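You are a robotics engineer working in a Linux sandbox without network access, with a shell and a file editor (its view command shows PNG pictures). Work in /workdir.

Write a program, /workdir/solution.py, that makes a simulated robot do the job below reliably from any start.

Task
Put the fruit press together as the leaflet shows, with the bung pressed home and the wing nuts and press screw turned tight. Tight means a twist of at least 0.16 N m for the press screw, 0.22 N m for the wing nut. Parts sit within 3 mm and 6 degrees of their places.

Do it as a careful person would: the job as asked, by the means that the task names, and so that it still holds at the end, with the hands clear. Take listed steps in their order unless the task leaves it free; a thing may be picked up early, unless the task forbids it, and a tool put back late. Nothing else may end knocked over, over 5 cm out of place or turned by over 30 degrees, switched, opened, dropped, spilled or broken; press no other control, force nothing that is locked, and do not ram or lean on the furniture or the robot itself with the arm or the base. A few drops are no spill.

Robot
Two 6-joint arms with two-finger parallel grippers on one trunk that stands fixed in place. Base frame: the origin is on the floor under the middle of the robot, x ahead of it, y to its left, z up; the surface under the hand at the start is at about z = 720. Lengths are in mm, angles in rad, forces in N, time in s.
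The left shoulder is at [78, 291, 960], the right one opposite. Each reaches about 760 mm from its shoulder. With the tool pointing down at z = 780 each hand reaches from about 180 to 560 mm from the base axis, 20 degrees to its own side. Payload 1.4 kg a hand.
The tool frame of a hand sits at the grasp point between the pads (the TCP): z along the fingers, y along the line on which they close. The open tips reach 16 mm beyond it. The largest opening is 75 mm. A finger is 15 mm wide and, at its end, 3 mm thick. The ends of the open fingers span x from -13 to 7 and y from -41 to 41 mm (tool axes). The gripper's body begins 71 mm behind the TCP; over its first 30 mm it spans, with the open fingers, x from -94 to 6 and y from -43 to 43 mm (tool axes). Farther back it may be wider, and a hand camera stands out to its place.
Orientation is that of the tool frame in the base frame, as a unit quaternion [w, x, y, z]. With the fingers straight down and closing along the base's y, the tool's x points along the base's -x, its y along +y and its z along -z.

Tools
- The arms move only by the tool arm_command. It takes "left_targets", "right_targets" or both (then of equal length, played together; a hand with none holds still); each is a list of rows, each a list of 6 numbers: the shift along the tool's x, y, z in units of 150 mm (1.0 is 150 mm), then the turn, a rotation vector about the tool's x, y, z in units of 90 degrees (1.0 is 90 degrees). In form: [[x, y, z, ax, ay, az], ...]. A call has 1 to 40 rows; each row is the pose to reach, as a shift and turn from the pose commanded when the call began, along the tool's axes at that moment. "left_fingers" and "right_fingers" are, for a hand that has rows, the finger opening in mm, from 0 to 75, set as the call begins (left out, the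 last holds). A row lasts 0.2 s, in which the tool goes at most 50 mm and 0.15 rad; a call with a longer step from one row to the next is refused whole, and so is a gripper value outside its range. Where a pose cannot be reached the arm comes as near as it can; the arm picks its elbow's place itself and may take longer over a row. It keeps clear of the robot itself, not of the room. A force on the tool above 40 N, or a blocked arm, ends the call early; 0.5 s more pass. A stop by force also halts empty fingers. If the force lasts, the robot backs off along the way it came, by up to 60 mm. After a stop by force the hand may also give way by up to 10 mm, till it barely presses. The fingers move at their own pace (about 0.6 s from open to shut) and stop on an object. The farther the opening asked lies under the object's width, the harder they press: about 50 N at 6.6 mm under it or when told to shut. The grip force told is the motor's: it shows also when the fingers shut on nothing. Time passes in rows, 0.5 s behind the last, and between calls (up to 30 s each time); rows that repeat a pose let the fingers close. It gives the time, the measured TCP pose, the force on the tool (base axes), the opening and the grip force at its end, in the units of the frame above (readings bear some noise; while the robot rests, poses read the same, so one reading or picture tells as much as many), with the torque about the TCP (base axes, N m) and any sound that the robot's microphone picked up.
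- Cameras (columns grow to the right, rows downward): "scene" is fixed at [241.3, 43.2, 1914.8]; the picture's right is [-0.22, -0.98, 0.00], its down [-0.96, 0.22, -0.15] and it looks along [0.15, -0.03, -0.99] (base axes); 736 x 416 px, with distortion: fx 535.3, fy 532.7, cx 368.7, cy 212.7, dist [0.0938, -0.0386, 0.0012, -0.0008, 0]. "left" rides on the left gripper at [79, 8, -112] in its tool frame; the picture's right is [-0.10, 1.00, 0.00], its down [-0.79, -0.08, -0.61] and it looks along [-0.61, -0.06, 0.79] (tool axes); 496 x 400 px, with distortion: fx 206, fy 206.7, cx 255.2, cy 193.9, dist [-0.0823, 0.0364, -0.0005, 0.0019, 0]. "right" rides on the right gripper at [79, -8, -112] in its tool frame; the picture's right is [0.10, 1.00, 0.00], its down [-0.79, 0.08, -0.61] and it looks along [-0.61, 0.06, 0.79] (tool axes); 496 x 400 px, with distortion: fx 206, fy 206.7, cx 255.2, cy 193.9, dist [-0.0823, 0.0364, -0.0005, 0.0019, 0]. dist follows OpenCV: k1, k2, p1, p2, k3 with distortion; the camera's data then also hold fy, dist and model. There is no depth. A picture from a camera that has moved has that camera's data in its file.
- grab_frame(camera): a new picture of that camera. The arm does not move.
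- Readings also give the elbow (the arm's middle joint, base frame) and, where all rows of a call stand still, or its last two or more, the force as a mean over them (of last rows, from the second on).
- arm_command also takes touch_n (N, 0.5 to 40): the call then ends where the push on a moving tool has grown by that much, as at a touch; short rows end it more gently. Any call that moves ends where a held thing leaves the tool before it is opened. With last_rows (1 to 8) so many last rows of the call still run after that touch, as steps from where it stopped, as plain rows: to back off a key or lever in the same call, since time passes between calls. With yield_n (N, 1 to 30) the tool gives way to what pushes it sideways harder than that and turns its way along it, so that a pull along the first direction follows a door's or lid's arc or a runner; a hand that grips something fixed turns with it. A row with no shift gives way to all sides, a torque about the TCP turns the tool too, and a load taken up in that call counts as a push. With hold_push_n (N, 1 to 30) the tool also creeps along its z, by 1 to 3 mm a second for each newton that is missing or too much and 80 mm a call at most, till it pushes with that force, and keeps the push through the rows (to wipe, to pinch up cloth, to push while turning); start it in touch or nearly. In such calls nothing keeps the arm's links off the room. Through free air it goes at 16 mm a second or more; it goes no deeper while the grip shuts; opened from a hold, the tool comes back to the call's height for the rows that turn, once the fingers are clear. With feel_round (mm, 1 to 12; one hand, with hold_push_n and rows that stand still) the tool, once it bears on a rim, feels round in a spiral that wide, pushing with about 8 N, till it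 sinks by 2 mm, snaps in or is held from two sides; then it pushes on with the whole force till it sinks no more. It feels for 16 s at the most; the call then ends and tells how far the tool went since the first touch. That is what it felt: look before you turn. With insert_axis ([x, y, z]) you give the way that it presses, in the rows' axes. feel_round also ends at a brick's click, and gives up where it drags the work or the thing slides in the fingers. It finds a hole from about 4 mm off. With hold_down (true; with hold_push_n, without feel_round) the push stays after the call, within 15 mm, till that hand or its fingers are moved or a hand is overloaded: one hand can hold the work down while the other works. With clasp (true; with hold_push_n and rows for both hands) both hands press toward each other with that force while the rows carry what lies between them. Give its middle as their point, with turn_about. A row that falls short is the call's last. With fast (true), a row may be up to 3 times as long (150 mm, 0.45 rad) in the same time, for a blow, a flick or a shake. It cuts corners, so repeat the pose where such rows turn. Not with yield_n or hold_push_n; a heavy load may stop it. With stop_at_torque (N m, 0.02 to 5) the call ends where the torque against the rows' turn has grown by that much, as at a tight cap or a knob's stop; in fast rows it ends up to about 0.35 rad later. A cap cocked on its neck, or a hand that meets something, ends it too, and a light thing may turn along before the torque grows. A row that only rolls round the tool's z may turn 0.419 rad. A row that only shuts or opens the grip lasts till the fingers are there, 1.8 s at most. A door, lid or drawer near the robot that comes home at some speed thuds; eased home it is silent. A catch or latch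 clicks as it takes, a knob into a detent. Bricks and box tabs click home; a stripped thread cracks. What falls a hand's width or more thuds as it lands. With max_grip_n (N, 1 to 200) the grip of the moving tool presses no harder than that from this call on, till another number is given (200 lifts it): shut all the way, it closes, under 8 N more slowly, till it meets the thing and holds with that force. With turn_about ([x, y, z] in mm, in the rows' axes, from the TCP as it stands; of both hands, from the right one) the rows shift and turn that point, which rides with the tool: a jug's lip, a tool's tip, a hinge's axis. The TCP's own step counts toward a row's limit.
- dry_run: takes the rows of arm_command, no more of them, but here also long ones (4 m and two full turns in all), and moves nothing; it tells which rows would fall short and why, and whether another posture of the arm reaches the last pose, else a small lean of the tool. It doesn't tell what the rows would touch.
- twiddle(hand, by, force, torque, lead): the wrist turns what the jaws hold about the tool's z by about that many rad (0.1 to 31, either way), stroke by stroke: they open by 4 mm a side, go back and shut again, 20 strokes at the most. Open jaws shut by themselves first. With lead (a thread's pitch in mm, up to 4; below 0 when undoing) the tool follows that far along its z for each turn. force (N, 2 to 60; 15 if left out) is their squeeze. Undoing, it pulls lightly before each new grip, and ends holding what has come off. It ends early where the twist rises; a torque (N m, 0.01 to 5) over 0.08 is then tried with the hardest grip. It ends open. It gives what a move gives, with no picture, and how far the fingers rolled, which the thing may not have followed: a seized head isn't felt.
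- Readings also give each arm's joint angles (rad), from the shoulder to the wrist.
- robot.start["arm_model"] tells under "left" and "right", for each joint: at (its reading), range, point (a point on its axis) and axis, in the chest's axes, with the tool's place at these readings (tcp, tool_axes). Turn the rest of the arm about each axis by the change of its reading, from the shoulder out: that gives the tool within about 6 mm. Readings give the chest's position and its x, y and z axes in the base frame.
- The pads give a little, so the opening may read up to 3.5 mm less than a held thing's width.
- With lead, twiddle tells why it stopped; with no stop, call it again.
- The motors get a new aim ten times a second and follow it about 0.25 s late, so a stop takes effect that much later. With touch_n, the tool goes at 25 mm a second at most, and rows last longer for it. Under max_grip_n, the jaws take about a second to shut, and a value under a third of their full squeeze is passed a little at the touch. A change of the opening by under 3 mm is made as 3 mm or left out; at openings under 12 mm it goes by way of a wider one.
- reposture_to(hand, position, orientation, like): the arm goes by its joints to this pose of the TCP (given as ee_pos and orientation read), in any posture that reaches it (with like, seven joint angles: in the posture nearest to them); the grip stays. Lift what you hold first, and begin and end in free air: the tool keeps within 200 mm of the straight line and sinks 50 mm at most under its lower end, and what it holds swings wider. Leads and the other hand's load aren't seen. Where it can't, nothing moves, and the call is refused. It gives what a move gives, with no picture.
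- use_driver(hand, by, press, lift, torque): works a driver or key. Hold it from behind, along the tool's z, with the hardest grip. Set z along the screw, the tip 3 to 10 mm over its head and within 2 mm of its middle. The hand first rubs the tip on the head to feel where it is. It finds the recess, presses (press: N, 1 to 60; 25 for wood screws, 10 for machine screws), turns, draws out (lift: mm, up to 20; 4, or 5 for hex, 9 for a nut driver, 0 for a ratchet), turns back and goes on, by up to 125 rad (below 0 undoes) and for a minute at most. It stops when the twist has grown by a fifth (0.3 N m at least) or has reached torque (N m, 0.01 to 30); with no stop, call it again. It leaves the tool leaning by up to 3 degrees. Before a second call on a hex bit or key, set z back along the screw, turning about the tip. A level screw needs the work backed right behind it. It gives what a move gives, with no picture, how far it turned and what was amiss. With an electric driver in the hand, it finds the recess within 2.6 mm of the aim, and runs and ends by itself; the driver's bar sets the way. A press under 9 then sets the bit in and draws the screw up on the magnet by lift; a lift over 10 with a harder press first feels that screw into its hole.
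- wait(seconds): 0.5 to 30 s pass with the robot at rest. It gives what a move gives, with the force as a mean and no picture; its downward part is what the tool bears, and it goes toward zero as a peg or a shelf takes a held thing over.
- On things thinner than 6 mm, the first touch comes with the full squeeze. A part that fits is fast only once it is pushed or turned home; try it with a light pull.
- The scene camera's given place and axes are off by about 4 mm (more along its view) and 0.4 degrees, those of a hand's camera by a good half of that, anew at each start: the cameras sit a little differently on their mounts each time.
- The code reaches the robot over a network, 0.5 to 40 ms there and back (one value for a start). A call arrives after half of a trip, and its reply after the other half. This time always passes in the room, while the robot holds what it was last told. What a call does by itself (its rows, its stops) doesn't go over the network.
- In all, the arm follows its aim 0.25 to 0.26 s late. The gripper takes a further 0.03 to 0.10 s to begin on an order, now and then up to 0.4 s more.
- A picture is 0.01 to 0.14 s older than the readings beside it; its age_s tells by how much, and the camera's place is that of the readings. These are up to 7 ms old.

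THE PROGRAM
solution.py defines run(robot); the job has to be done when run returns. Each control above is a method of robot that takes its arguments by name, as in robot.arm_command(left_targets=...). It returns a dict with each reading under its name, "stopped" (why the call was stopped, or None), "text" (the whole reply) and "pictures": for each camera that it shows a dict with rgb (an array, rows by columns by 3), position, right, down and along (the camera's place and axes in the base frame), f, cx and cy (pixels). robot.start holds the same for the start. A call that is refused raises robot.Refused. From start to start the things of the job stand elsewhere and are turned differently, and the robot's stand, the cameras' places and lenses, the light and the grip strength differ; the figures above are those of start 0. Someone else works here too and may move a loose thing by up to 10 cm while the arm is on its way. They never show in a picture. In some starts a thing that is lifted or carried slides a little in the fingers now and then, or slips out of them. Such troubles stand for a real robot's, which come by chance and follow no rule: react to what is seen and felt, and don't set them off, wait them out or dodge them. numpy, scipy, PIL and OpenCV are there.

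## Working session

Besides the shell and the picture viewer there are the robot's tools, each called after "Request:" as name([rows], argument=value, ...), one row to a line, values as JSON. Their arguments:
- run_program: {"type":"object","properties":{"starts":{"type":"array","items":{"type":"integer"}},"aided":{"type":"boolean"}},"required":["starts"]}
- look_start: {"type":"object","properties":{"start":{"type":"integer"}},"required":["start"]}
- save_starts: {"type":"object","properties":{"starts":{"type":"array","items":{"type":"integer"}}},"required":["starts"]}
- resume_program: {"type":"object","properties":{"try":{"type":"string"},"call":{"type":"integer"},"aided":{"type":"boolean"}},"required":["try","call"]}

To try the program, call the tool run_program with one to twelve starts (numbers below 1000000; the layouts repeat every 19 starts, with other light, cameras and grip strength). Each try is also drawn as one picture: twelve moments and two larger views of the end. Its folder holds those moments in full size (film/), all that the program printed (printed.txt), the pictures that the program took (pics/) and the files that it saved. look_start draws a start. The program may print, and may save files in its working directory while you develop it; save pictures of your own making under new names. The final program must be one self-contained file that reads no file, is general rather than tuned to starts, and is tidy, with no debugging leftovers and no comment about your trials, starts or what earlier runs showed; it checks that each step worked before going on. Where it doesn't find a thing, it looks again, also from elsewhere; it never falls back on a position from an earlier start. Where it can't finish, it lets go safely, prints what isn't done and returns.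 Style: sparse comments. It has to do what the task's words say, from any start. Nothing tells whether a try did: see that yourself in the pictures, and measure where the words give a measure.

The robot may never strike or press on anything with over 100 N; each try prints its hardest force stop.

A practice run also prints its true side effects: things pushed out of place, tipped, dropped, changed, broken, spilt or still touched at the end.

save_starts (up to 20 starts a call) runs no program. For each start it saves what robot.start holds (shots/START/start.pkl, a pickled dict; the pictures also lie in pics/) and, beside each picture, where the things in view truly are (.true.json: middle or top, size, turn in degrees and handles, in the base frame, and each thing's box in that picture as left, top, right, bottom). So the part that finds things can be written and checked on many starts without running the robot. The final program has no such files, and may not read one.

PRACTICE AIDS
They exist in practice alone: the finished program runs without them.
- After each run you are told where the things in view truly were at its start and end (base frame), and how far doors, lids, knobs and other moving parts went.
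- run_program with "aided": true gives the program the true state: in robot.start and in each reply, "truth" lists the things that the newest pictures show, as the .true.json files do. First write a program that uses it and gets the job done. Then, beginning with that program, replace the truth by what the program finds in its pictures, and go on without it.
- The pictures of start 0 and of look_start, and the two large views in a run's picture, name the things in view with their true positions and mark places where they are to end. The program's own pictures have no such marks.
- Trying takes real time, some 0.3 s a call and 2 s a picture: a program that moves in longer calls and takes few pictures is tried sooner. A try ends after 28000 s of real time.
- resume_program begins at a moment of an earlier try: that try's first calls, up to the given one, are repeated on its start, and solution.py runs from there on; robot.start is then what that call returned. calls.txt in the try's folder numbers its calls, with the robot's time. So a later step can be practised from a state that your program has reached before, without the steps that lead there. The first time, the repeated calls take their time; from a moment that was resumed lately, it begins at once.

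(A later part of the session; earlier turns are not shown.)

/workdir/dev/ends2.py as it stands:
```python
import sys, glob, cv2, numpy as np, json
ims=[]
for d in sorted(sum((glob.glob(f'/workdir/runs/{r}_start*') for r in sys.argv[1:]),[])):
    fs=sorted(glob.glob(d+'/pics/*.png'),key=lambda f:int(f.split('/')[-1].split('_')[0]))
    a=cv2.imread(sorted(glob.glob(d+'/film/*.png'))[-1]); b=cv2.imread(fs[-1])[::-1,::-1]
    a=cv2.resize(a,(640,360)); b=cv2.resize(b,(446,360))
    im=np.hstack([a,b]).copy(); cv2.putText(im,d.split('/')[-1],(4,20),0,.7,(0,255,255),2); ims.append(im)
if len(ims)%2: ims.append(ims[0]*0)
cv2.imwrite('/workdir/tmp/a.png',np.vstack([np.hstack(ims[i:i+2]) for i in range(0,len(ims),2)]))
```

Request:
run_program(starts=[105,106,107,108,109,110])

```text
start 105: the program ran to its end; ended at 1793 s after 1151 calls; force stops 0; side effects: none; picture: runs/086_start105/film.png
truly, at the start (base frame, mm): strainer disc middle [389.0, 358.0, 730.0], turned 7.0 degrees; basket cage middle [565.0, 361.0, 756.0], turned 100.0 degrees; stave middle [496.0, -132.0, 773.0], turned 0.0 degrees; stave middle [496.0, -174.0, 773.0], turned 0.0 degrees; stave middle [496.0, -216.0, 773.0], turned 0.0 degrees; stave middle [496.0, -258.0, 773.0], turned 0.0 degrees; stave middle [540.0, -132.0, 773.0], turned 0.0 degrees; stave middle [540.0, -174.0, 773.0], turned 0.0 degrees; stave middle [540.0, -216.0, 773.0], turned 0.0 degrees; stave middle [540.0, -258.0, 773.0], turned 0.0 degrees; stave middle [584.0, -132.0, 773.0], turned 0.0 degrees; stave middle [584.0, -174.0, 773.0], turned 0.0 degrees; stave middle [584.0, -216.0, 773.0], turned 0.0 degrees; stave middle [584.0, -258.0, 773.0], turned 0.0 degrees; press ram middle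 [420.0, 169.0, 764.0], turned -62.0 degrees; cross beam middle [302.0, 154.0, 733.0], turned 81.0 degrees
truly, at the end (base frame, mm): strainer disc middle [495.0, 61.0, 756.0], turned 9.0 degrees; basket cage middle [495.0, 60.0, 782.0], turned 90.0 degrees; stave middle [481.0, 6.0, 795.0], turned -105.0 degrees; stave middle [509.0, 114.0, 795.0], turned -105.0 degrees; stave middle [549.0, 46.0, 795.0], turned -15.0 degrees; stave middle [510.0, 6.0, 795.0], turned -74.0 degrees; stave middle [441.0, 74.0, 795.0], turned -15.0 degrees; stave middle [481.0, 114.0, 795.0], turned -74.0 degrees; stave middle [534.0, 20.0, 795.0], turned -44.0 degrees; stave middle [455.0, 99.0, 795.0], turned -45.0 degrees; stave middle [535.0, 100.0, 795.0], turned 45.0 degrees; stave middle [455.0, 20.0, 795.0], turned 45.0 degrees; stave middle [549.0, 74.0, 795.0], turned 15.0 degrees; stave middle [441.0, 45.0, 795.0], turned 15.0 degrees; press ram middle [495.0, 59.0, 810.0], turned -63.0 degrees; cross beam middle [495.0, 59.0, 887.0], turned 90.0 degrees
The press is put together.

start 106: the program ran to its end; ended at 1897 s after 1162 calls; force stops 0; side effects: none; picture: runs/086_start106/film.png
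truly, at the start (base frame, mm): strainer disc middle [433.0, 456.0, 730.0], turned 40.0 degrees; basket cage middle [546.0, 291.0, 756.0], turned 176.0 degrees; stave middle [496.0, -82.0, 773.0], turned 0.0 degrees; stave middle [496.0, -124.0, 773.0], turned 0.0 degrees; stave middle [496.0, -166.0, 773.0], turned 0.0 degrees; stave middle [496.0, -208.0, 773.0], turned 0.0 degrees; stave middle [540.0, -82.0, 773.0], turned 0.0 degrees; stave middle [540.0, -124.0, 773.0], turned 0.0 degrees; stave middle [540.0, -166.0, 773.0], turned 0.0 degrees; stave middle [540.0, -208.0, 773.0], turned 0.0 degrees; stave middle [584.0, -82.0, 773.0], turned 0.0 degrees; stave middle [584.0, -124.0, 773.0], turned 0.0 degrees; stave middle [584.0, -166.0, 773.0], turned 0.0 degrees; stave middle [584.0, -208.0, 773.0], turned 0.0 degrees; press ram middle [376.0, 286.0, 764.0], turned -79.0 degrees; cross beam middle [310.0, 69.0, 733.0], turned -82.0 degrees
truly, at the end (base frame, mm): strainer disc middle [494.0, 110.0, 756.0], turned 41.0 degrees; basket cage middle [495.0, 109.0, 782.0], turned -90.0 degrees; stave middle [535.0, 149.0, 795.0], turned 45.0 degrees; stave middle [480.0, 56.0, 795.0], turned -106.0 degrees; stave middle [549.0, 95.0, 795.0], turned -15.0 degrees; stave middle [440.0, 125.0, 795.0], turned -15.0 degrees; stave middle [549.0, 124.0, 795.0], turned 15.0 degrees; stave middle [510.0, 164.0, 795.0], turned 75.0 degrees; stave middle [481.0, 164.0, 795.0], turned -75.0 degrees; stave middle [509.0, 56.0, 795.0], turned -75.0 degrees; stave middle [455.0, 70.0, 795.0], turned 45.0 degrees; stave middle [441.0, 96.0, 795.0], turned 15.0 degrees; stave middle [534.0, 70.0, 795.0], turned -45.0 degrees; stave middle [455.0, 149.0, 795.0], turned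 -46.0 degrees; press ram middle [496.0, 109.0, 810.0], turned -86.0 degrees; cross beam middle [495.0, 109.0, 887.0], turned -90.0 degrees
The press is put together.

start 107: the program ran to its end; ended at 2084 s after 1289 calls; force stops 0; side effects: none; picture: runs/086_start107/film.png
truly, at the start (base frame, mm): strainer disc middle [381.0, 402.0, 730.0], turned -38.0 degrees; basket cage middle [547.0, 223.0, 756.0], turned -113.0 degrees; stave middle [496.0, -182.0, 773.0], turned 0.0 degrees; stave middle [496.0, -224.0, 773.0], turned 0.0 degrees; stave middle [496.0, -266.0, 773.0], turned 0.0 degrees; stave middle [496.0, -308.0, 773.0], turned 0.0 degrees; stave middle [540.0, -182.0, 773.0], turned 0.0 degrees; stave middle [540.0, -224.0, 773.0], turned 0.0 degrees; stave middle [540.0, -266.0, 773.0], turned 0.0 degrees; stave middle [540.0, -308.0, 773.0], turned 0.0 degrees; stave middle [584.0, -182.0, 773.0], turned 0.0 degrees; stave middle [584.0, -224.0, 773.0], turned 0.0 degrees; stave middle [584.0, -266.0, 773.0], turned 0.0 degrees; stave middle [584.0, -308.0, 773.0], turned 0.0 degrees; press ram middle [371.0, 226.0, 764.0], turned 84.0 degrees; cross beam middle [388.0, 15.0, 733.0], turned -83.0 degrees
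truly, at the end (base frame, mm): strainer disc middle [495.0, 11.0, 756.0], turned -39.0 degrees; basket cage middle [495.0, 10.0, 782.0], turned -90.0 degrees; stave middle [509.0, 64.0, 795.0], turned -105.0 degrees; stave middle [481.0, -44.0, 795.0], turned -105.0 degrees; stave middle [441.0, 25.0, 795.0], turned -15.0 degrees; stave middle [481.0, 64.0, 795.0], turned -75.0 degrees; stave middle [549.0, -5.0, 795.0], turned -15.0 degrees; stave middle [509.0, -45.0, 795.0], turned -75.0 degrees; stave middle [534.0, -30.0, 795.0], turned -46.0 degrees; stave middle [455.0, 50.0, 795.0], turned -45.0 degrees; stave middle [535.0, 50.0, 795.0], turned 45.0 degrees; stave middle [455.0, -29.0, 795.0], turned 45.0 degrees; stave middle [549.0, 24.0, 795.0], turned 15.0 degrees; stave middle [441.0, -4.0, 795.0], turned 15.0 degrees; press ram middle [495.0, 10.0, 810.0], turned 89.0 degrees; cross beam middle [496.0, 10.0, 887.0], turned -90.0 degrees
The press is put together.

start 108: the program ran to its end; ended at 2025 s after 1203 calls; force stops 0; side effects: none; picture: runs/086_start108/film.png
truly, at the start (base frame, mm): strainer disc middle [314.0, 374.0, 730.0], turned 41.0 degrees; basket cage middle [517.0, 433.0, 756.0], turned 154.0 degrees; stave middle [496.0, -82.0, 773.0], turned 0.0 degrees; stave middle [496.0, -124.0, 773.0], turned 0.0 degrees; stave middle [496.0, -166.0, 773.0], turned 0.0 degrees; stave middle [496.0, -208.0, 773.0], turned 0.0 degrees; stave middle [540.0, -82.0, 773.0], turned 0.0 degrees; stave middle [540.0, -124.0, 773.0], turned 0.0 degrees; stave middle [540.0, -166.0, 773.0], turned 0.0 degrees; stave middle [540.0, -208.0, 773.0], turned 0.0 degrees; stave middle [584.0, -82.0, 773.0], turned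 0.0 degrees; stave middle [584.0, -124.0, 773.0], turned 0.0 degrees; stave middle [584.0, -166.0, 773.0], turned 0.0 degrees; stave middle [584.0, -208.0, 773.0], turned 0.0 degrees; press ram middle [570.0, 225.0, 764.0], turned 26.0 degrees; cross beam middle [395.0, 77.0, 733.0], turned 94.0 degrees
truly, at the end (base frame, mm): basket cage middle [495.0, 110.0, 782.0], turned 90.0 degrees; stave middle [534.0, 150.0, 795.0], turned 45.0 degrees; stave middle [480.0, 164.0, 795.0], turned -75.0 degrees; stave middle [441.0, 125.0, 795.0], turned -15.0 degrees; stave middle [549.0, 124.0, 795.0], turned 15.0 degrees; stave middle [509.0, 164.0, 795.0], turned 75.0 degrees; stave middle [480.0, 56.0, 795.0], turned -105.0 degrees; stave middle [509.0, 56.0, 795.0], turned -75.0 degrees; stave middle [455.0, 70.0, 795.0], turned 45.0 degrees; stave middle [441.0, 96.0, 795.0], turned 15.0 degrees; stave middle [535.0, 70.0, 795.0], turned -46.0 degrees; stave middle [455.0, 150.0, 795.0], turned -46.0 degrees; press ram middle [495.0, 111.0, 810.0], turned 145.0 degrees; cross beam middle [495.0, 109.0, 887.0], turned 90.0 degrees; wing nut middle [495.0, 210.0, 900.0], turned -177.0 degrees; wing nut middle [495.0, 10.0, 900.0], turned 144.0 degrees
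The press is put together.

start 109: the program ran to its end; ended at 1897 s after 1201 calls; force stops 0; side effects: none; picture: runs/086_start109/film.png
truly, at the start (base frame, mm): strainer disc middle [366.0, 333.0, 730.0], turned -3.0 degrees; basket cage middle [528.0, 259.0, 756.0], turned -114.0 degrees; stave middle [496.0, -182.0, 773.0], turned 0.0 degrees; stave middle [496.0, -224.0, 773.0], turned 0.0 degrees; stave middle [496.0, -266.0, 773.0], turned 0.0 degrees; stave middle [496.0, -308.0, 773.0], turned 0.0 degrees; stave middle [540.0, -182.0, 773.0], turned 0.0 degrees; stave middle [540.0, -224.0, 773.0], turned 0.0 degrees; stave middle [540.0, -266.0, 773.0], turned 0.0 degrees; stave middle [540.0, -308.0, 773.0], turned 0.0 degrees; stave middle [584.0, -182.0, 773.0], turned 0.0 degrees; stave middle [584.0, -224.0, 773.0], turned 0.0 degrees; stave middle [584.0, -266.0, 773.0], turned 0.0 degrees; stave middle [584.0, -308.0, 773.0], turned 0.0 degrees; press ram middle [334.0, 142.0, 764.0], turned -78.0 degrees; cross beam middle [375.0, -59.0, 733.0], turned -78.0 degrees
truly, at the end (base frame, mm): strainer disc middle [495.0, 11.0, 756.0], turned -2.0 degrees; basket cage middle [495.0, 10.0, 782.0], turned -90.0 degrees; stave middle [509.0, 64.0, 795.0], turned -105.0 degrees; stave middle [481.0, -45.0, 795.0], turned -105.0 degrees; stave middle [455.0, 49.0, 795.0], turned -45.0 degrees; stave middle [534.0, -30.0, 795.0], turned -45.0 degrees; stave middle [549.0, -5.0, 795.0], turned -15.0 degrees; stave middle [440.0, 24.0, 795.0], turned -15.0 degrees; stave middle [481.0, 64.0, 795.0], turned -75.0 degrees; stave middle [509.0, -45.0, 795.0], turned -76.0 degrees; stave middle [535.0, 50.0, 795.0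], turned 45.0 degrees; stave middle [456.0, -30.0, 795.0], turned 45.0 degrees; stave middle [549.0, 25.0, 795.0], turned 15.0 degrees; stave middle [441.0, -5.0, 795.0], turned 15.0 degrees; press ram middle [494.0, 9.0, 810.0], turned -80.0 degrees; cross beam middle [494.0, 10.0, 887.0], turned -90.0 degrees
The press is put together.

start 110: the program ran to its end; ended at 1910 s after 1157 calls; force stops 0; side effects: none; picture: runs/086_start110/film.png
truly, at the start (base frame, mm): strainer disc middle [362.0, 477.0, 730.0], turned -93.0 degrees; basket cage middle [527.0, 370.0, 756.0], turned -107.0 degrees; stave middle [496.0, -82.0, 773.0], turned 0.0 degrees; stave middle [496.0, -124.0, 773.0], turned 0.0 degrees; stave middle [496.0, -166.0, 773.0], turned 0.0 degrees; stave middle [496.0, -208.0, 773.0], turned 0.0 degrees; stave middle [540.0, -82.0, 773.0], turned 0.0 degrees; stave middle [540.0, -124.0, 773.0], turned 0.0 degrees; stave middle [540.0, -166.0, 773.0], turned 0.0 degrees; stave middle [540.0, -208.0, 773.0], turned 0.0 degrees; stave middle [584.0, -82.0, 773.0], turned 0.0 degrees; stave middle [584.0, -124.0, 773.0], turned 0.0 degrees; stave middle [584.0, -166.0, 773.0], turned 0.0 degrees; stave middle [584.0, -208.0, 773.0], turned 0.0 degrees; press ram middle [339.0, 316.0, 764.0], turned -107.0 degrees; cross beam middle [349.0, 46.0, 733.0], turned -83.0 degrees
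truly, at the end (base frame, mm): basket cage middle [495.0, 110.0, 782.0], turned -90.0 degrees; stave middle [535.0, 150.0, 795.0], turned 45.0 degrees; stave middle [480.0, 56.0, 795.0], turned -105.0 degrees; stave middle [549.0, 96.0, 795.0], turned -15.0 degrees; stave middle [440.0, 124.0, 795.0], turned -15.0 degrees; stave middle [549.0, 125.0, 795.0], turned 15.0 degrees; stave middle [509.0, 164.0, 795.0], turned 75.0 degrees; stave middle [480.0, 164.0, 795.0], turned -75.0 degrees; stave middle [509.0, 56.0, 795.0], turned -75.0 degrees; stave middle [455.0, 70.0, 795.0], turned 45.0 degrees; stave middle [441.0, 96.0, 795.0], turned 15.0 degrees; stave middle [456.0, 150.0, 795.0], turned -45.0 degrees; press ram middle [495.0, 110.0, 810.0], turned -103.0 degrees; cross beam middle [495.0, 110.0, 887.0], turned -90.0 degrees; wing nut middle [495.0, 10.0, 900.0], turned 161.0 degrees; wing nut middle [495.0, 210.0, 900.0], turned 3.0 degrees
The press is put together.
```

```bash
cd /workdir; cmp solution.py tmp/final_086.py && echo same; ls runs | tail -8; for s in 105 106 107 108 109 110; do echo $s $(grep -c reposture runs/086_start$s/calls.txt) $(cat runs/086_start$s/printed.txt); done; python3 dev/ends2.py 086
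```

```text
same
085_start104
085_start99
086_start105
086_start106
086_start107
086_start108
086_start109
086_start110
105 0 The press is put together.
106 0 The press is put together.
107 2 The press is put together.
108 6 The press is put together.
109 0 The press is put together.
110 0 The press is put together.
```

View /workdir/tmp/a.png

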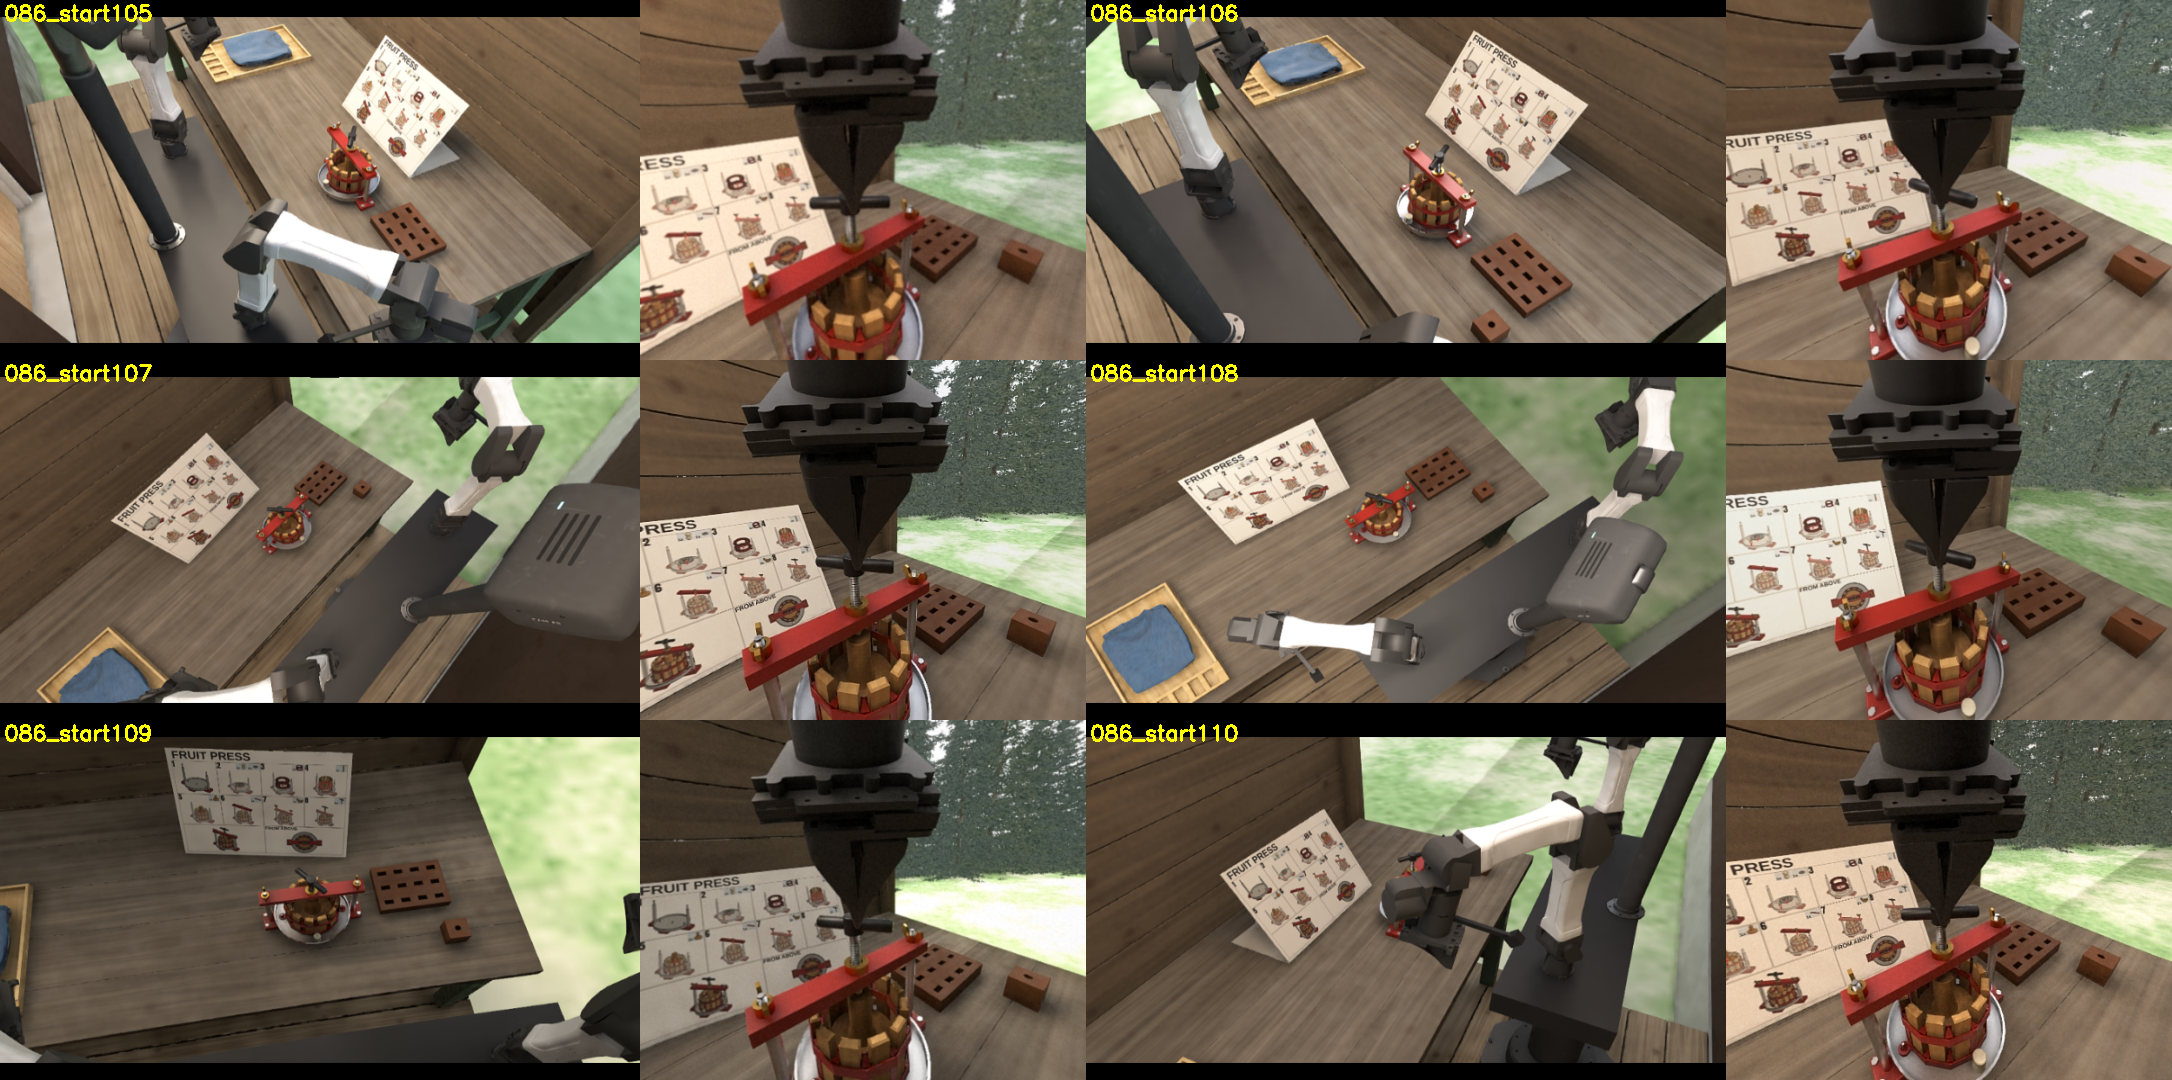

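```bash
cd /workdir; cat dev/tops.py | head -30; for s in 107 108; do echo == $s; grep -n -B3 reposture runs/086_start$s/calls.txt | cut -c1-170 | head -24; done
```

```text
import sys, glob, cv2, numpy as np, json
ims=[]
for d in sys.argv[1:]:
    base=np.array([495,{94:-40,98:110}.get(int(d.split('start')[1]),0) if len(d.split(':'))<2 else 0,845.])
    d='/workdir/runs/'+d; c=[]
    fs=sorted(glob.glob(d+'/pics/*_[lr]*.json'),key=lambda f:int(f.split('/')[-1].split('_')[0]))
    for k,f in enumerate(fs):
        j=json.load(open(f)); v=np.array(j['position'])-base; r=np.linalg.norm(v)
        loc=-v@np.array([j['right'],j['down'],j['along']]).T
        if k>0.55*len(fs) and loc[2]/r>.9 and r<260: c.append((v[2]/r,f))
    for _,f in sorted(c)[::-1][:2]:
        im=cv2.resize(cv2.imread(f[:-5]+'.png')[::-1,::-1],None,fx=1.6,fy=1.6); cv2.putText(im,f.split('runs/')[1],(4,20),0,.7,(0,255,255),2); ims.append(im)
cv2.imwrite('/workdir/tmp/a.png',np.vstack([np.hstack(ims[i:i+2]) for i in range(0,len(ims),2)]))
== 107
623-623 1031.4 s arm_command
624-624 1032.8 s arm_command
625-625 1033.8 s wait
626:626 1034.6 s reposture_to
627-627 1035.6 s wait
628:628 1036.3 s reposture_to
== 108
346-346 601.6 s arm_command
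347-347 603.5 s arm_command
348-348 604.5 s wait
349:349 605.2 s reposture_to
350-350 606.2 s wait
351:351 606.9 s reposture_to
--
634-634 1070.7 s arm_command
635-635 1073.5 s arm_command
636-636 1074.5 s wait
637:637 1075.3 s reposture_to
638-638 1076.3 s wait
639:639 1077.0 s reposture_to
--
645-645 1093.1 s grab_frame
646-646 1095.1 s arm_command
647-647 1096.2 s wait
648:648 1096.9 s reposture_to
649-649 1097.9 s wait
650:650 1098.7 s reposture_to
```

Request:
run_program(starts=[111,112,113,114])

```text
start 111: the program ran to its end; ended at 1896 s after 1158 calls; force stops 0; side effects: none; picture: runs/087_start111/film.png
truly, at the start (base frame, mm): strainer disc middle [304.0, 403.0, 730.0], turned 155.0 degrees; basket cage middle [502.0, 292.0, 756.0], turned -28.0 degrees; stave middle [496.0, -182.0, 773.0], turned 0.0 degrees; stave middle [496.0, -224.0, 773.0], turned 0.0 degrees; stave middle [496.0, -266.0, 773.0], turned 0.0 degrees; stave middle [496.0, -308.0, 773.0], turned 0.0 degrees; stave middle [540.0, -182.0, 773.0], turned 0.0 degrees; stave middle [540.0, -224.0, 773.0], turned 0.0 degrees; stave middle [540.0, -266.0, 773.0], turned 0.0 degrees; stave middle [540.0, -308.0, 773.0], turned 0.0 degrees; stave middle [584.0, -182.0, 773.0], turned 0.0 degrees; stave middle [584.0, -224.0, 773.0], turned 0.0 degrees; stave middle [584.0, -266.0, 773.0], turned 0.0 degrees; stave middle [584.0, -308.0, 773.0], turned 0.0 degrees; press ram middle [315.0, 173.0, 764.0], turned 160.0 degrees; cross beam middle [318.0, -34.0, 733.0], turned 78.0 degrees
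truly, at the end (base frame, mm): strainer disc middle [494.0, 10.0, 756.0], turned 151.0 degrees; basket cage middle [495.0, 10.0, 782.0], turned -90.0 degrees; stave middle [509.0, 63.0, 795.0], turned -105.0 degrees; stave middle [481.0, -44.0, 795.0], turned -105.0 degrees; stave middle [440.0, 24.0, 795.0], turned -14.0 degrees; stave middle [480.0, 64.0, 795.0], turned -76.0 degrees; stave middle [549.0, -5.0, 795.0], turned -15.0 degrees; stave middle [509.0, -45.0, 795.0], turned -76.0 degrees; stave middle [534.0, -30.0, 795.0], turned -45.0 degrees; stave middle [455.0, 50.0, 795.0], turned -45.0 degrees; stave middle [534.0, 49.0, 795.0], turned 45.0 degrees; stave middle [455.0, -30.0, 795.0], turned 45.0 degrees; stave middle [549.0, 24.0, 795.0], turned 15.0 degrees; stave middle [441.0, -5.0, 795.0], turned 15.0 degrees; press ram middle [496.0, 10.0, 810.0], turned 159.0 degrees; cross beam middle [495.0, 9.0, 887.0], turned 90.0 degrees
The press is put together.

start 112: the program ran to its end; ended at 1869 s after 1134 calls; force stops 0; side effects: none; picture: runs/087_start112/film.png
truly, at the start (base frame, mm): strainer disc middle [385.0, 473.0, 730.0], turned -127.0 degrees; basket cage middle [527.0, 245.0, 756.0], turned 131.0 degrees; stave middle [496.0, -132.0, 773.0], turned 0.0 degrees; stave middle [496.0, -174.0, 773.0], turned 0.0 degrees; stave middle [496.0, -216.0, 773.0], turned 0.0 degrees; stave middle [496.0, -258.0, 773.0], turned 0.0 degrees; stave middle [540.0, -132.0, 773.0], turned 0.0 degrees; stave middle [540.0, -174.0, 773.0], turned 0.0 degrees; stave middle [540.0, -216.0, 773.0], turned 0.0 degrees; stave middle [540.0, -258.0, 773.0], turned 0.0 degrees; stave middle [584.0, -132.0, 773.0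], turned 0.0 degrees; stave middle [584.0, -174.0, 773.0], turned 0.0 degrees; stave middle [584.0, -216.0, 773.0], turned 0.0 degrees; stave middle [584.0, -258.0, 773.0], turned 0.0 degrees; press ram middle [347.0, 201.0, 764.0], turned -1.0 degrees; cross beam middle [367.0, 12.0, 733.0], turned -85.0 degrees
truly, at the end (base frame, mm): strainer disc middle [495.0, 61.0, 756.0], turned -128.0 degrees; basket cage middle [495.0, 60.0, 782.0], turned 90.0 degrees; stave middle [480.0, 6.0, 795.0], turned -105.0 degrees; stave middle [509.0, 114.0, 795.0], turned -105.0 degrees; stave middle [441.0, 74.0, 795.0], turned -15.0 degrees; stave middle [509.0, 6.0, 795.0], turned -75.0 degrees; stave middle [549.0, 45.0, 795.0], turned -15.0 degrees; stave middle [480.0, 114.0, 795.0], turned -75.0 degrees; stave middle [535.0, 20.0, 795.0], turned -45.0 degrees; stave middle [456.0, 100.0, 795.0], turned -46.0 degrees; stave middle [535.0, 100.0, 795.0], turned 45.0 degrees; stave middle [455.0, 20.0, 795.0], turned 45.0 degrees; stave middle [549.0, 74.0, 795.0], turned 15.0 degrees; stave middle [441.0, 45.0, 795.0], turned 15.0 degrees; press ram middle [496.0, 61.0, 810.0], turned -3.0 degrees; cross beam middle [494.0, 61.0, 887.0], turned -90.0 degrees
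The press is put together.

start 113: the program ran to its end; ended at 1842 s after 1106 calls; force stops 0; side effects: none; picture: runs/087_start113/film.png
truly, at the start (base frame, mm): strainer disc middle [320.0, 338.0, 730.0], turned -144.0 degrees; basket cage middle [515.0, 285.0, 756.0], turned -147.0 degrees; stave middle [496.0, -232.0, 773.0], turned 0.0 degrees; stave middle [496.0, -274.0, 773.0], turned 0.0 degrees; stave middle [496.0, -316.0, 773.0], turned 0.0 degrees; stave middle [496.0, -358.0, 773.0], turned 0.0 degrees; stave middle [540.0, -232.0, 773.0], turned 0.0 degrees; stave middle [540.0, -274.0, 773.0], turned 0.0 degrees; stave middle [540.0, -316.0, 773.0], turned 0.0 degrees; stave middle [540.0, -358.0, 773.0], turned 0.0 degrees; stave middle [584.0, -232.0, 773.0], turned 0.0 degrees; stave middle [584.0, -274.0, 773.0], turned 0.0 degrees; stave middle [584.0, -316.0, 773.0], turned 0.0 degrees; stave middle [584.0, -358.0, 773.0], turned 0.0 degrees; press ram middle [341.0, 142.0, 764.0], turned -6.0 degrees; cross beam middle [367.0, -157.0, 733.0], turned 87.0 degrees
truly, at the end (base frame, mm): strainer disc middle [495.0, -39.0, 756.0], turned -144.0 degrees; basket cage middle [495.0, -40.0, 782.0], turned 90.0 degrees; stave middle [509.0, 14.0, 795.0], turned -105.0 degrees; stave middle [549.0, -55.0, 795.0], turned -15.0 degrees; stave middle [481.0, -94.0, 795.0], turned 75.0 degrees; stave middle [441.0, -55.0, 795.0], turned -165.0 degrees; stave middle [480.0, 14.0, 795.0], turned -75.0 degrees; stave middle [510.0, -94.0, 795.0], turned -74.0 degrees; stave middle [454.0, 0.0, 795.0], turned -45.0 degrees; stave middle [535.0, -79.0, 795.0], turned -45.0 degrees; stave middle [535.0, 0.0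, 795.0], turned 45.0 degrees; stave middle [455.0, -80.0, 795.0], turned 45.0 degrees; stave middle [441.0, -26.0, 795.0], turned -14.0 degrees; stave middle [549.0, -26.0, 795.0], turned 15.0 degrees; press ram middle [495.0, -40.0, 810.0], turned -3.0 degrees; cross beam middle [495.0, -40.0, 887.0], turned 90.0 degrees
The press is put together.

start 114: the program ran to its end; ended at 1921 s after 1201 calls; force stops 0; side effects: none; picture: runs/087_start114/film.png
truly, at the start (base frame, mm): strainer disc middle [441.0, 482.0, 730.0], turned 161.0 degrees; basket cage middle [520.0, 337.0, 756.0], turned -175.0 degrees; stave middle [496.0, -82.0, 773.0], turned 0.0 degrees; stave middle [496.0, -124.0, 773.0], turned 0.0 degrees; stave middle [496.0, -166.0, 773.0], turned 0.0 degrees; stave middle [496.0, -208.0, 773.0], turned 0.0 degrees; stave middle [540.0, -82.0, 773.0], turned 0.0 degrees; stave middle [540.0, -124.0, 773.0], turned 0.0 degrees; stave middle [540.0, -166.0, 773.0], turned 0.0 degrees; stave middle [540.0, -208.0, 773.0], turned 0.0 degrees; stave middle [584.0, -82.0, 773.0], turned 0.0 degrees; stave middle [584.0, -124.0, 773.0], turned 0.0 degrees; stave middle [584.0, -166.0, 773.0], turned 0.0 degrees; stave middle [584.0, -208.0, 773.0], turned 0.0 degrees; press ram middle [365.0, 327.0, 764.0], turned 0.0 degrees; cross beam middle [363.0, 99.0, 733.0], turned -90.0 degrees
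truly, at the end (base frame, mm): basket cage middle [495.0, 109.0, 782.0], turned 90.0 degrees; stave middle [535.0, 150.0, 795.0], turned 45.0 degrees; stave middle [480.0, 56.0, 795.0], turned -105.0 degrees; stave middle [549.0, 95.0, 795.0], turned -15.0 degrees; stave middle [441.0, 125.0, 795.0], turned -14.0 degrees; stave middle [549.0, 124.0, 795.0], turned 15.0 degrees; stave middle [510.0, 164.0, 795.0], turned 75.0 degrees; stave middle [480.0, 164.0, 795.0], turned -75.0 degrees; stave middle [509.0, 56.0, 795.0], turned -75.0 degrees; stave middle [455.0, 71.0, 795.0], turned 45.0 degrees; stave middle [441.0, 96.0, 795.0], turned 15.0 degrees; stave middle [534.0, 70.0, 795.0], turned -45.0 degrees; stave middle [456.0, 149.0, 795.0], turned -45.0 degrees; press ram middle [496.0, 109.0, 810.0], turned 13.0 degrees; cross beam middle [496.0, 110.0, 887.0], turned 90.0 degrees; wing nut middle [495.0, 10.0, 900.0], turned 40.0 degrees
The press is put together.
```

```bash
cd /workdir; for s in 111 112 113 114; do echo $s $(grep -c reposture runs/087_start$s/calls.txt) $(cat runs/087_start$s/printed.txt); done; python3 dev/ends2.py 087; cp tmp/a.png tmp/ends087.png
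sed -i 's/{94:-40,98:110}/{94:-40,98:110,108:110,110:110}/' dev/tops.py; python3 dev/tops.py 086_start108 086_start110; cp tmp/a.png tmp/tops086.png
grep -n "reposture_to" -B22 -A8 src/d_arm.py | head -90; cmp solution.py tmp/final_086.py && echo same
```

```text
111 0 The press is put together.
112 0 The press is put together.
113 0 The press is put together.
114 0 The press is put together.
170-            poses += list(between(poses[-1], goal, np.arange(1, n + 1) / n))
171-        if fingers is not None:
172-            options[self.side + "_fingers"] = float(np.clip(fingers, 0, 75))
173-        for i in range(0, len(poses) - 1, 40):
174-            rows = offset(inv(poses[i]) @ np.array(poses[i + 1:i + 41])) / np.repeat([150, np.pi / 2], 3)
175-            try:
176-                reply = self.robot.arm_command(**{self.side + "_targets": rows.tolist()}, **options)
177-            except self.robot.Refused:
178-                reply = {"stopped": True}
179-            if reply["stopped"] or any("reach" in key for key in reply):
180-                self.reset()
181-                self.other.reset()
182-                raise Failed("the arm was stopped")
183-            self.note(reply)
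184-        self.aim = aims[-1]
185-
186-    def reset(self):
187-        """A stop drops the aims of both arms. This gives the arm a known aim again, where it is."""
188-        self.note(self.robot.wait(seconds=0.5))
189-        self.aim, self.way = self.motors.copy(), np.zeros(6)
190-        here = self.chain.fk(self.aim)
191-        with contextlib.suppress(self.robot.Refused):
192:            self.note(self.robot.reposture_to(
193-                hand=self.side, position=here[:3, 3].tolist(), like=np.insert(self.aim, 2, 0).tolist(),
194-                orientation=np.roll(Rotation.from_matrix(here[:3, :3]).as_quat(), 1).tolist()))
195-
196-    def strain(self, path, point, force):
197-        """By how much the joints' aims must lead for a point of the tool to bear on something."""
198-        levers = self.chain.jacobian(path, carry(self.chain.fk(path), [point])[:, 0])
199-        return (1e-3 * np.asarray(force)[..., None] * levers[:, :3]).sum(1) / STIFFNESS
200-
same
```

View /workdir/tmp/ends087.png

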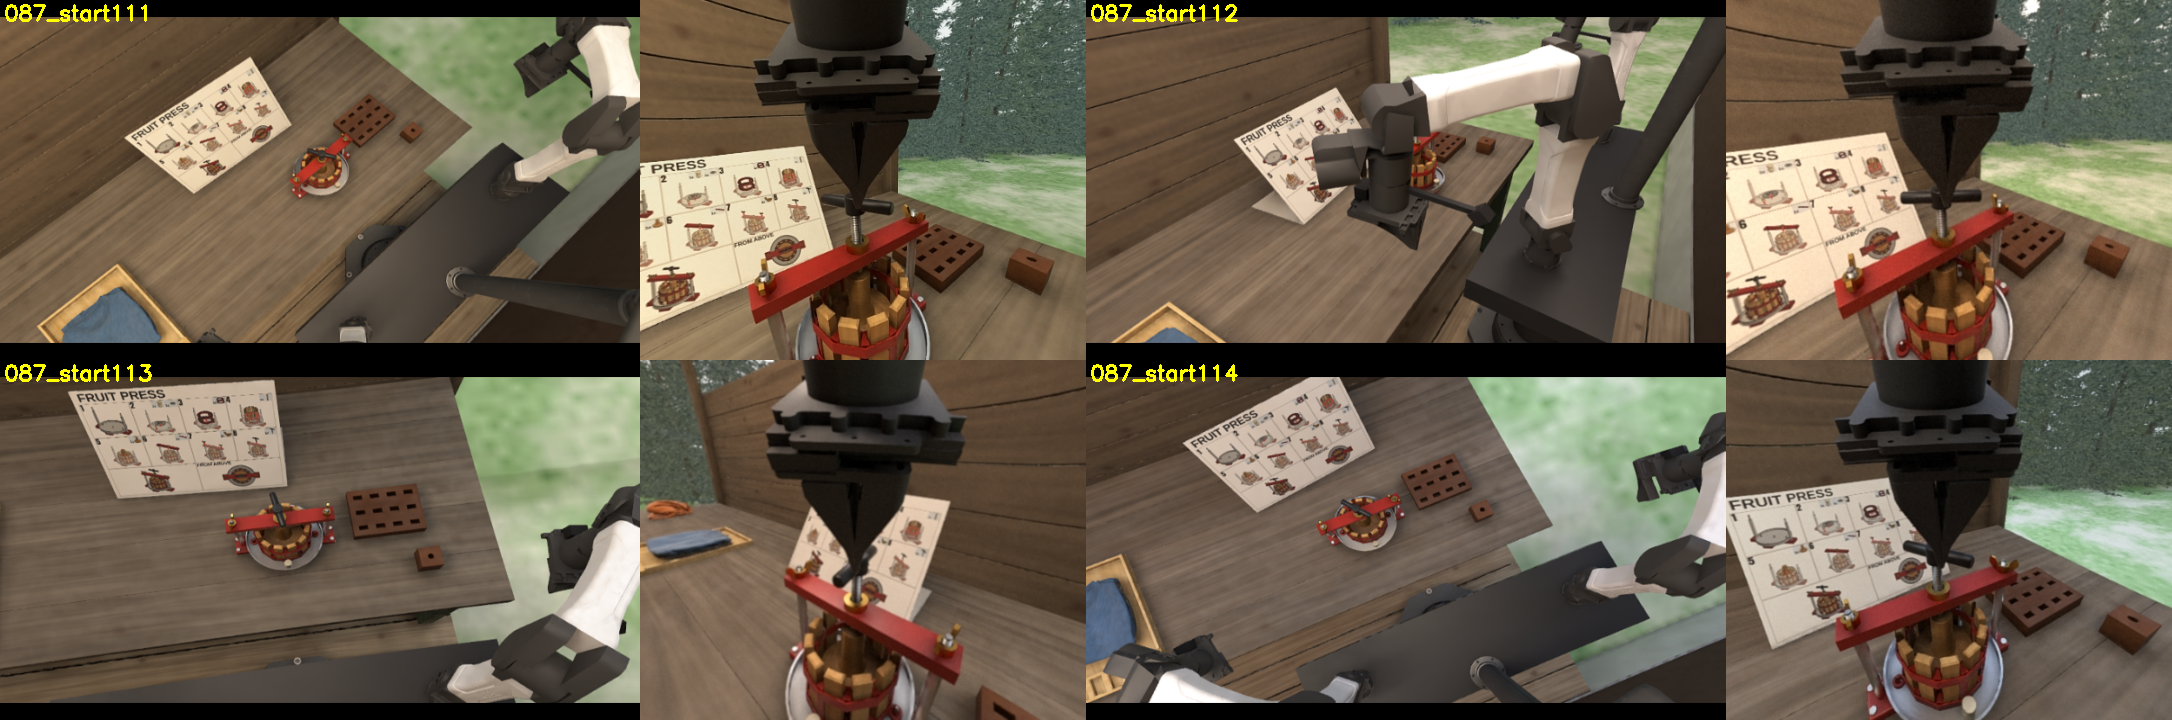

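View /workdir/tmp/tops086.png

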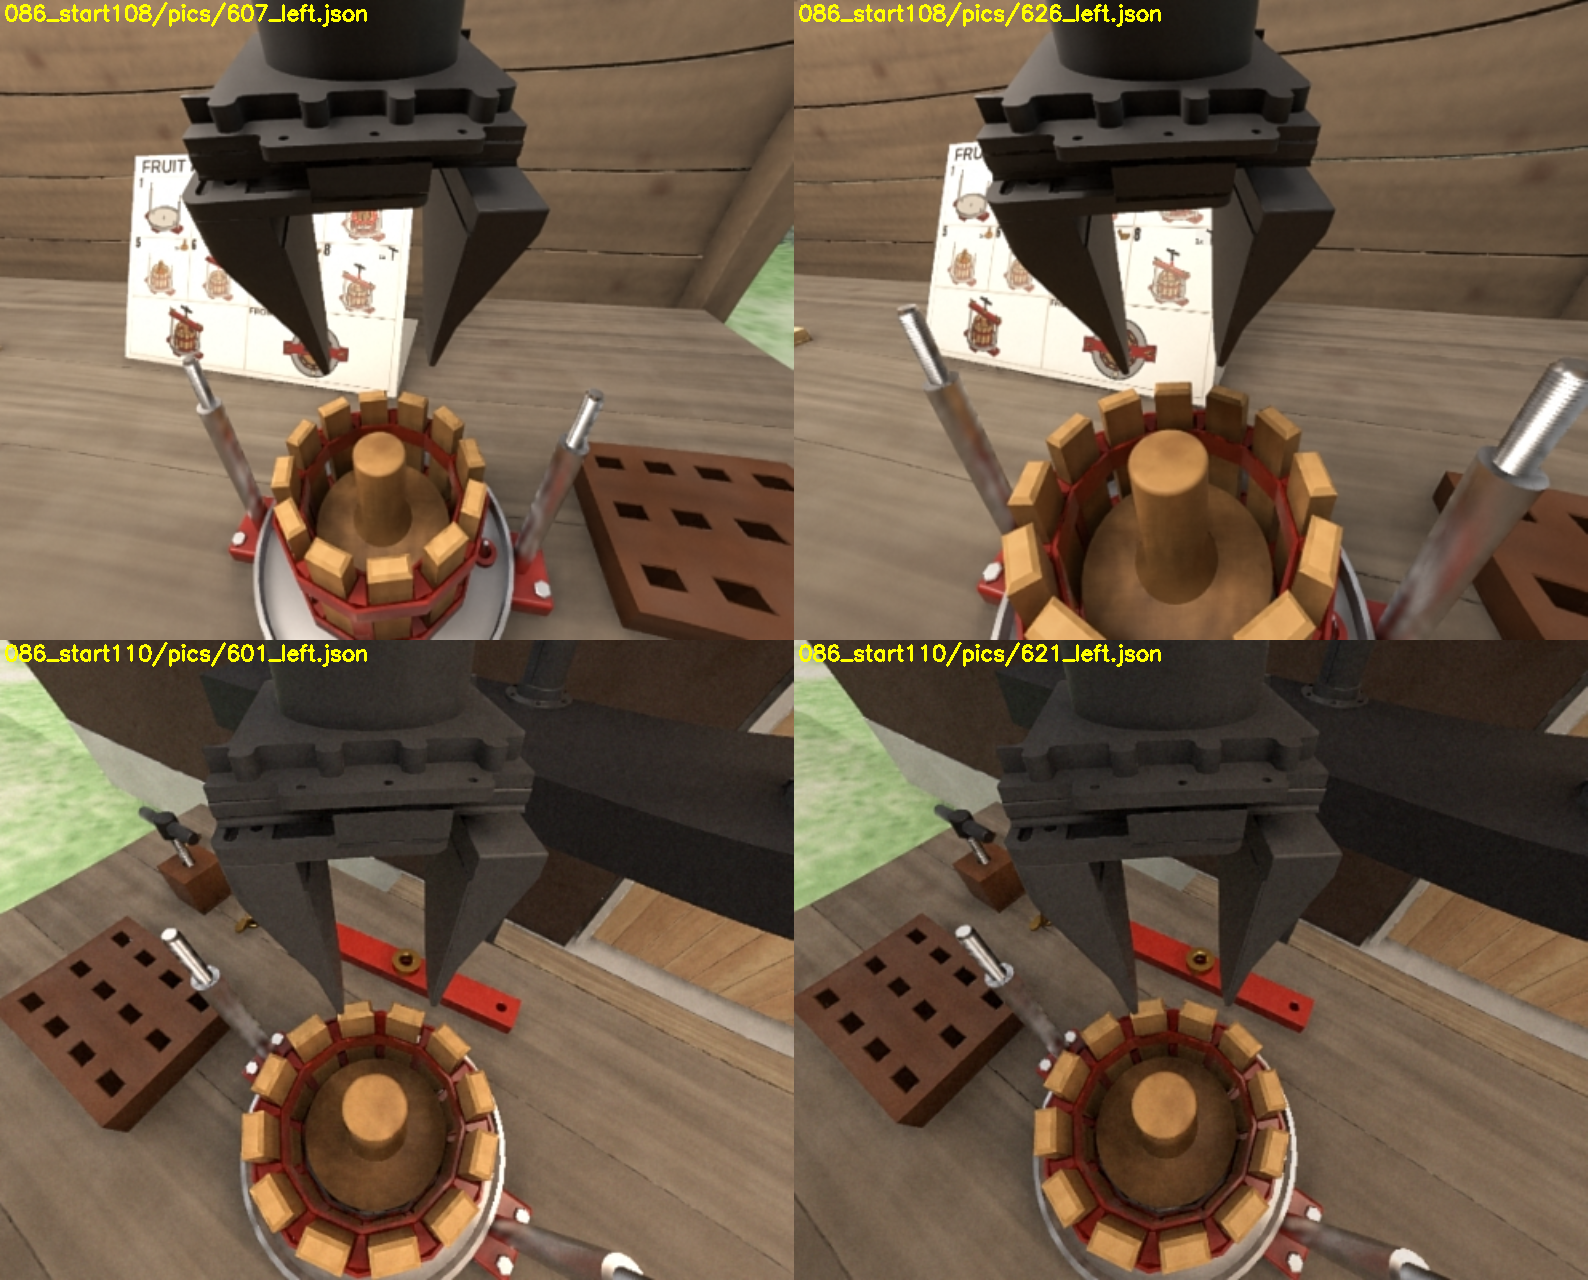

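```bash
cd /workdir; python3 - <<'E'
import glob,cv2,numpy as np
rows=[]
for s,c in ((107,625),(108,348),(108,636),(108,647)):
    fs=sorted(glob.glob(f'runs/086_start{s}/pics/*.png'),key=lambda f:int(f.split('/')[-1].split('_')[0]))
    num=lambda f:int(f.split('/')[-1].split('_')[0])
    pick=[f for f in fs if num(f)<c][-2:]+[f for f in fs if num(f)>c][:3]
    ims=[]
    for f in pick:
        im=cv2.imread(f); im=im if 'scene' in f else im[::-1,::-1]
        im=cv2.resize(im,(420,340)); cv2.putText(im,f'{s} '+f.split('/')[-1][:-4],(4,20),0,.6,(0,255,255),2); ims.append(im)
    rows.append(np.hstack(ims))
cv2.imwrite('tmp/a.png',np.vstack(rows))
E
grep -n -i -E "dbg|open\(|pickle|truth" solution.py | head
```

```text
(no output)
```

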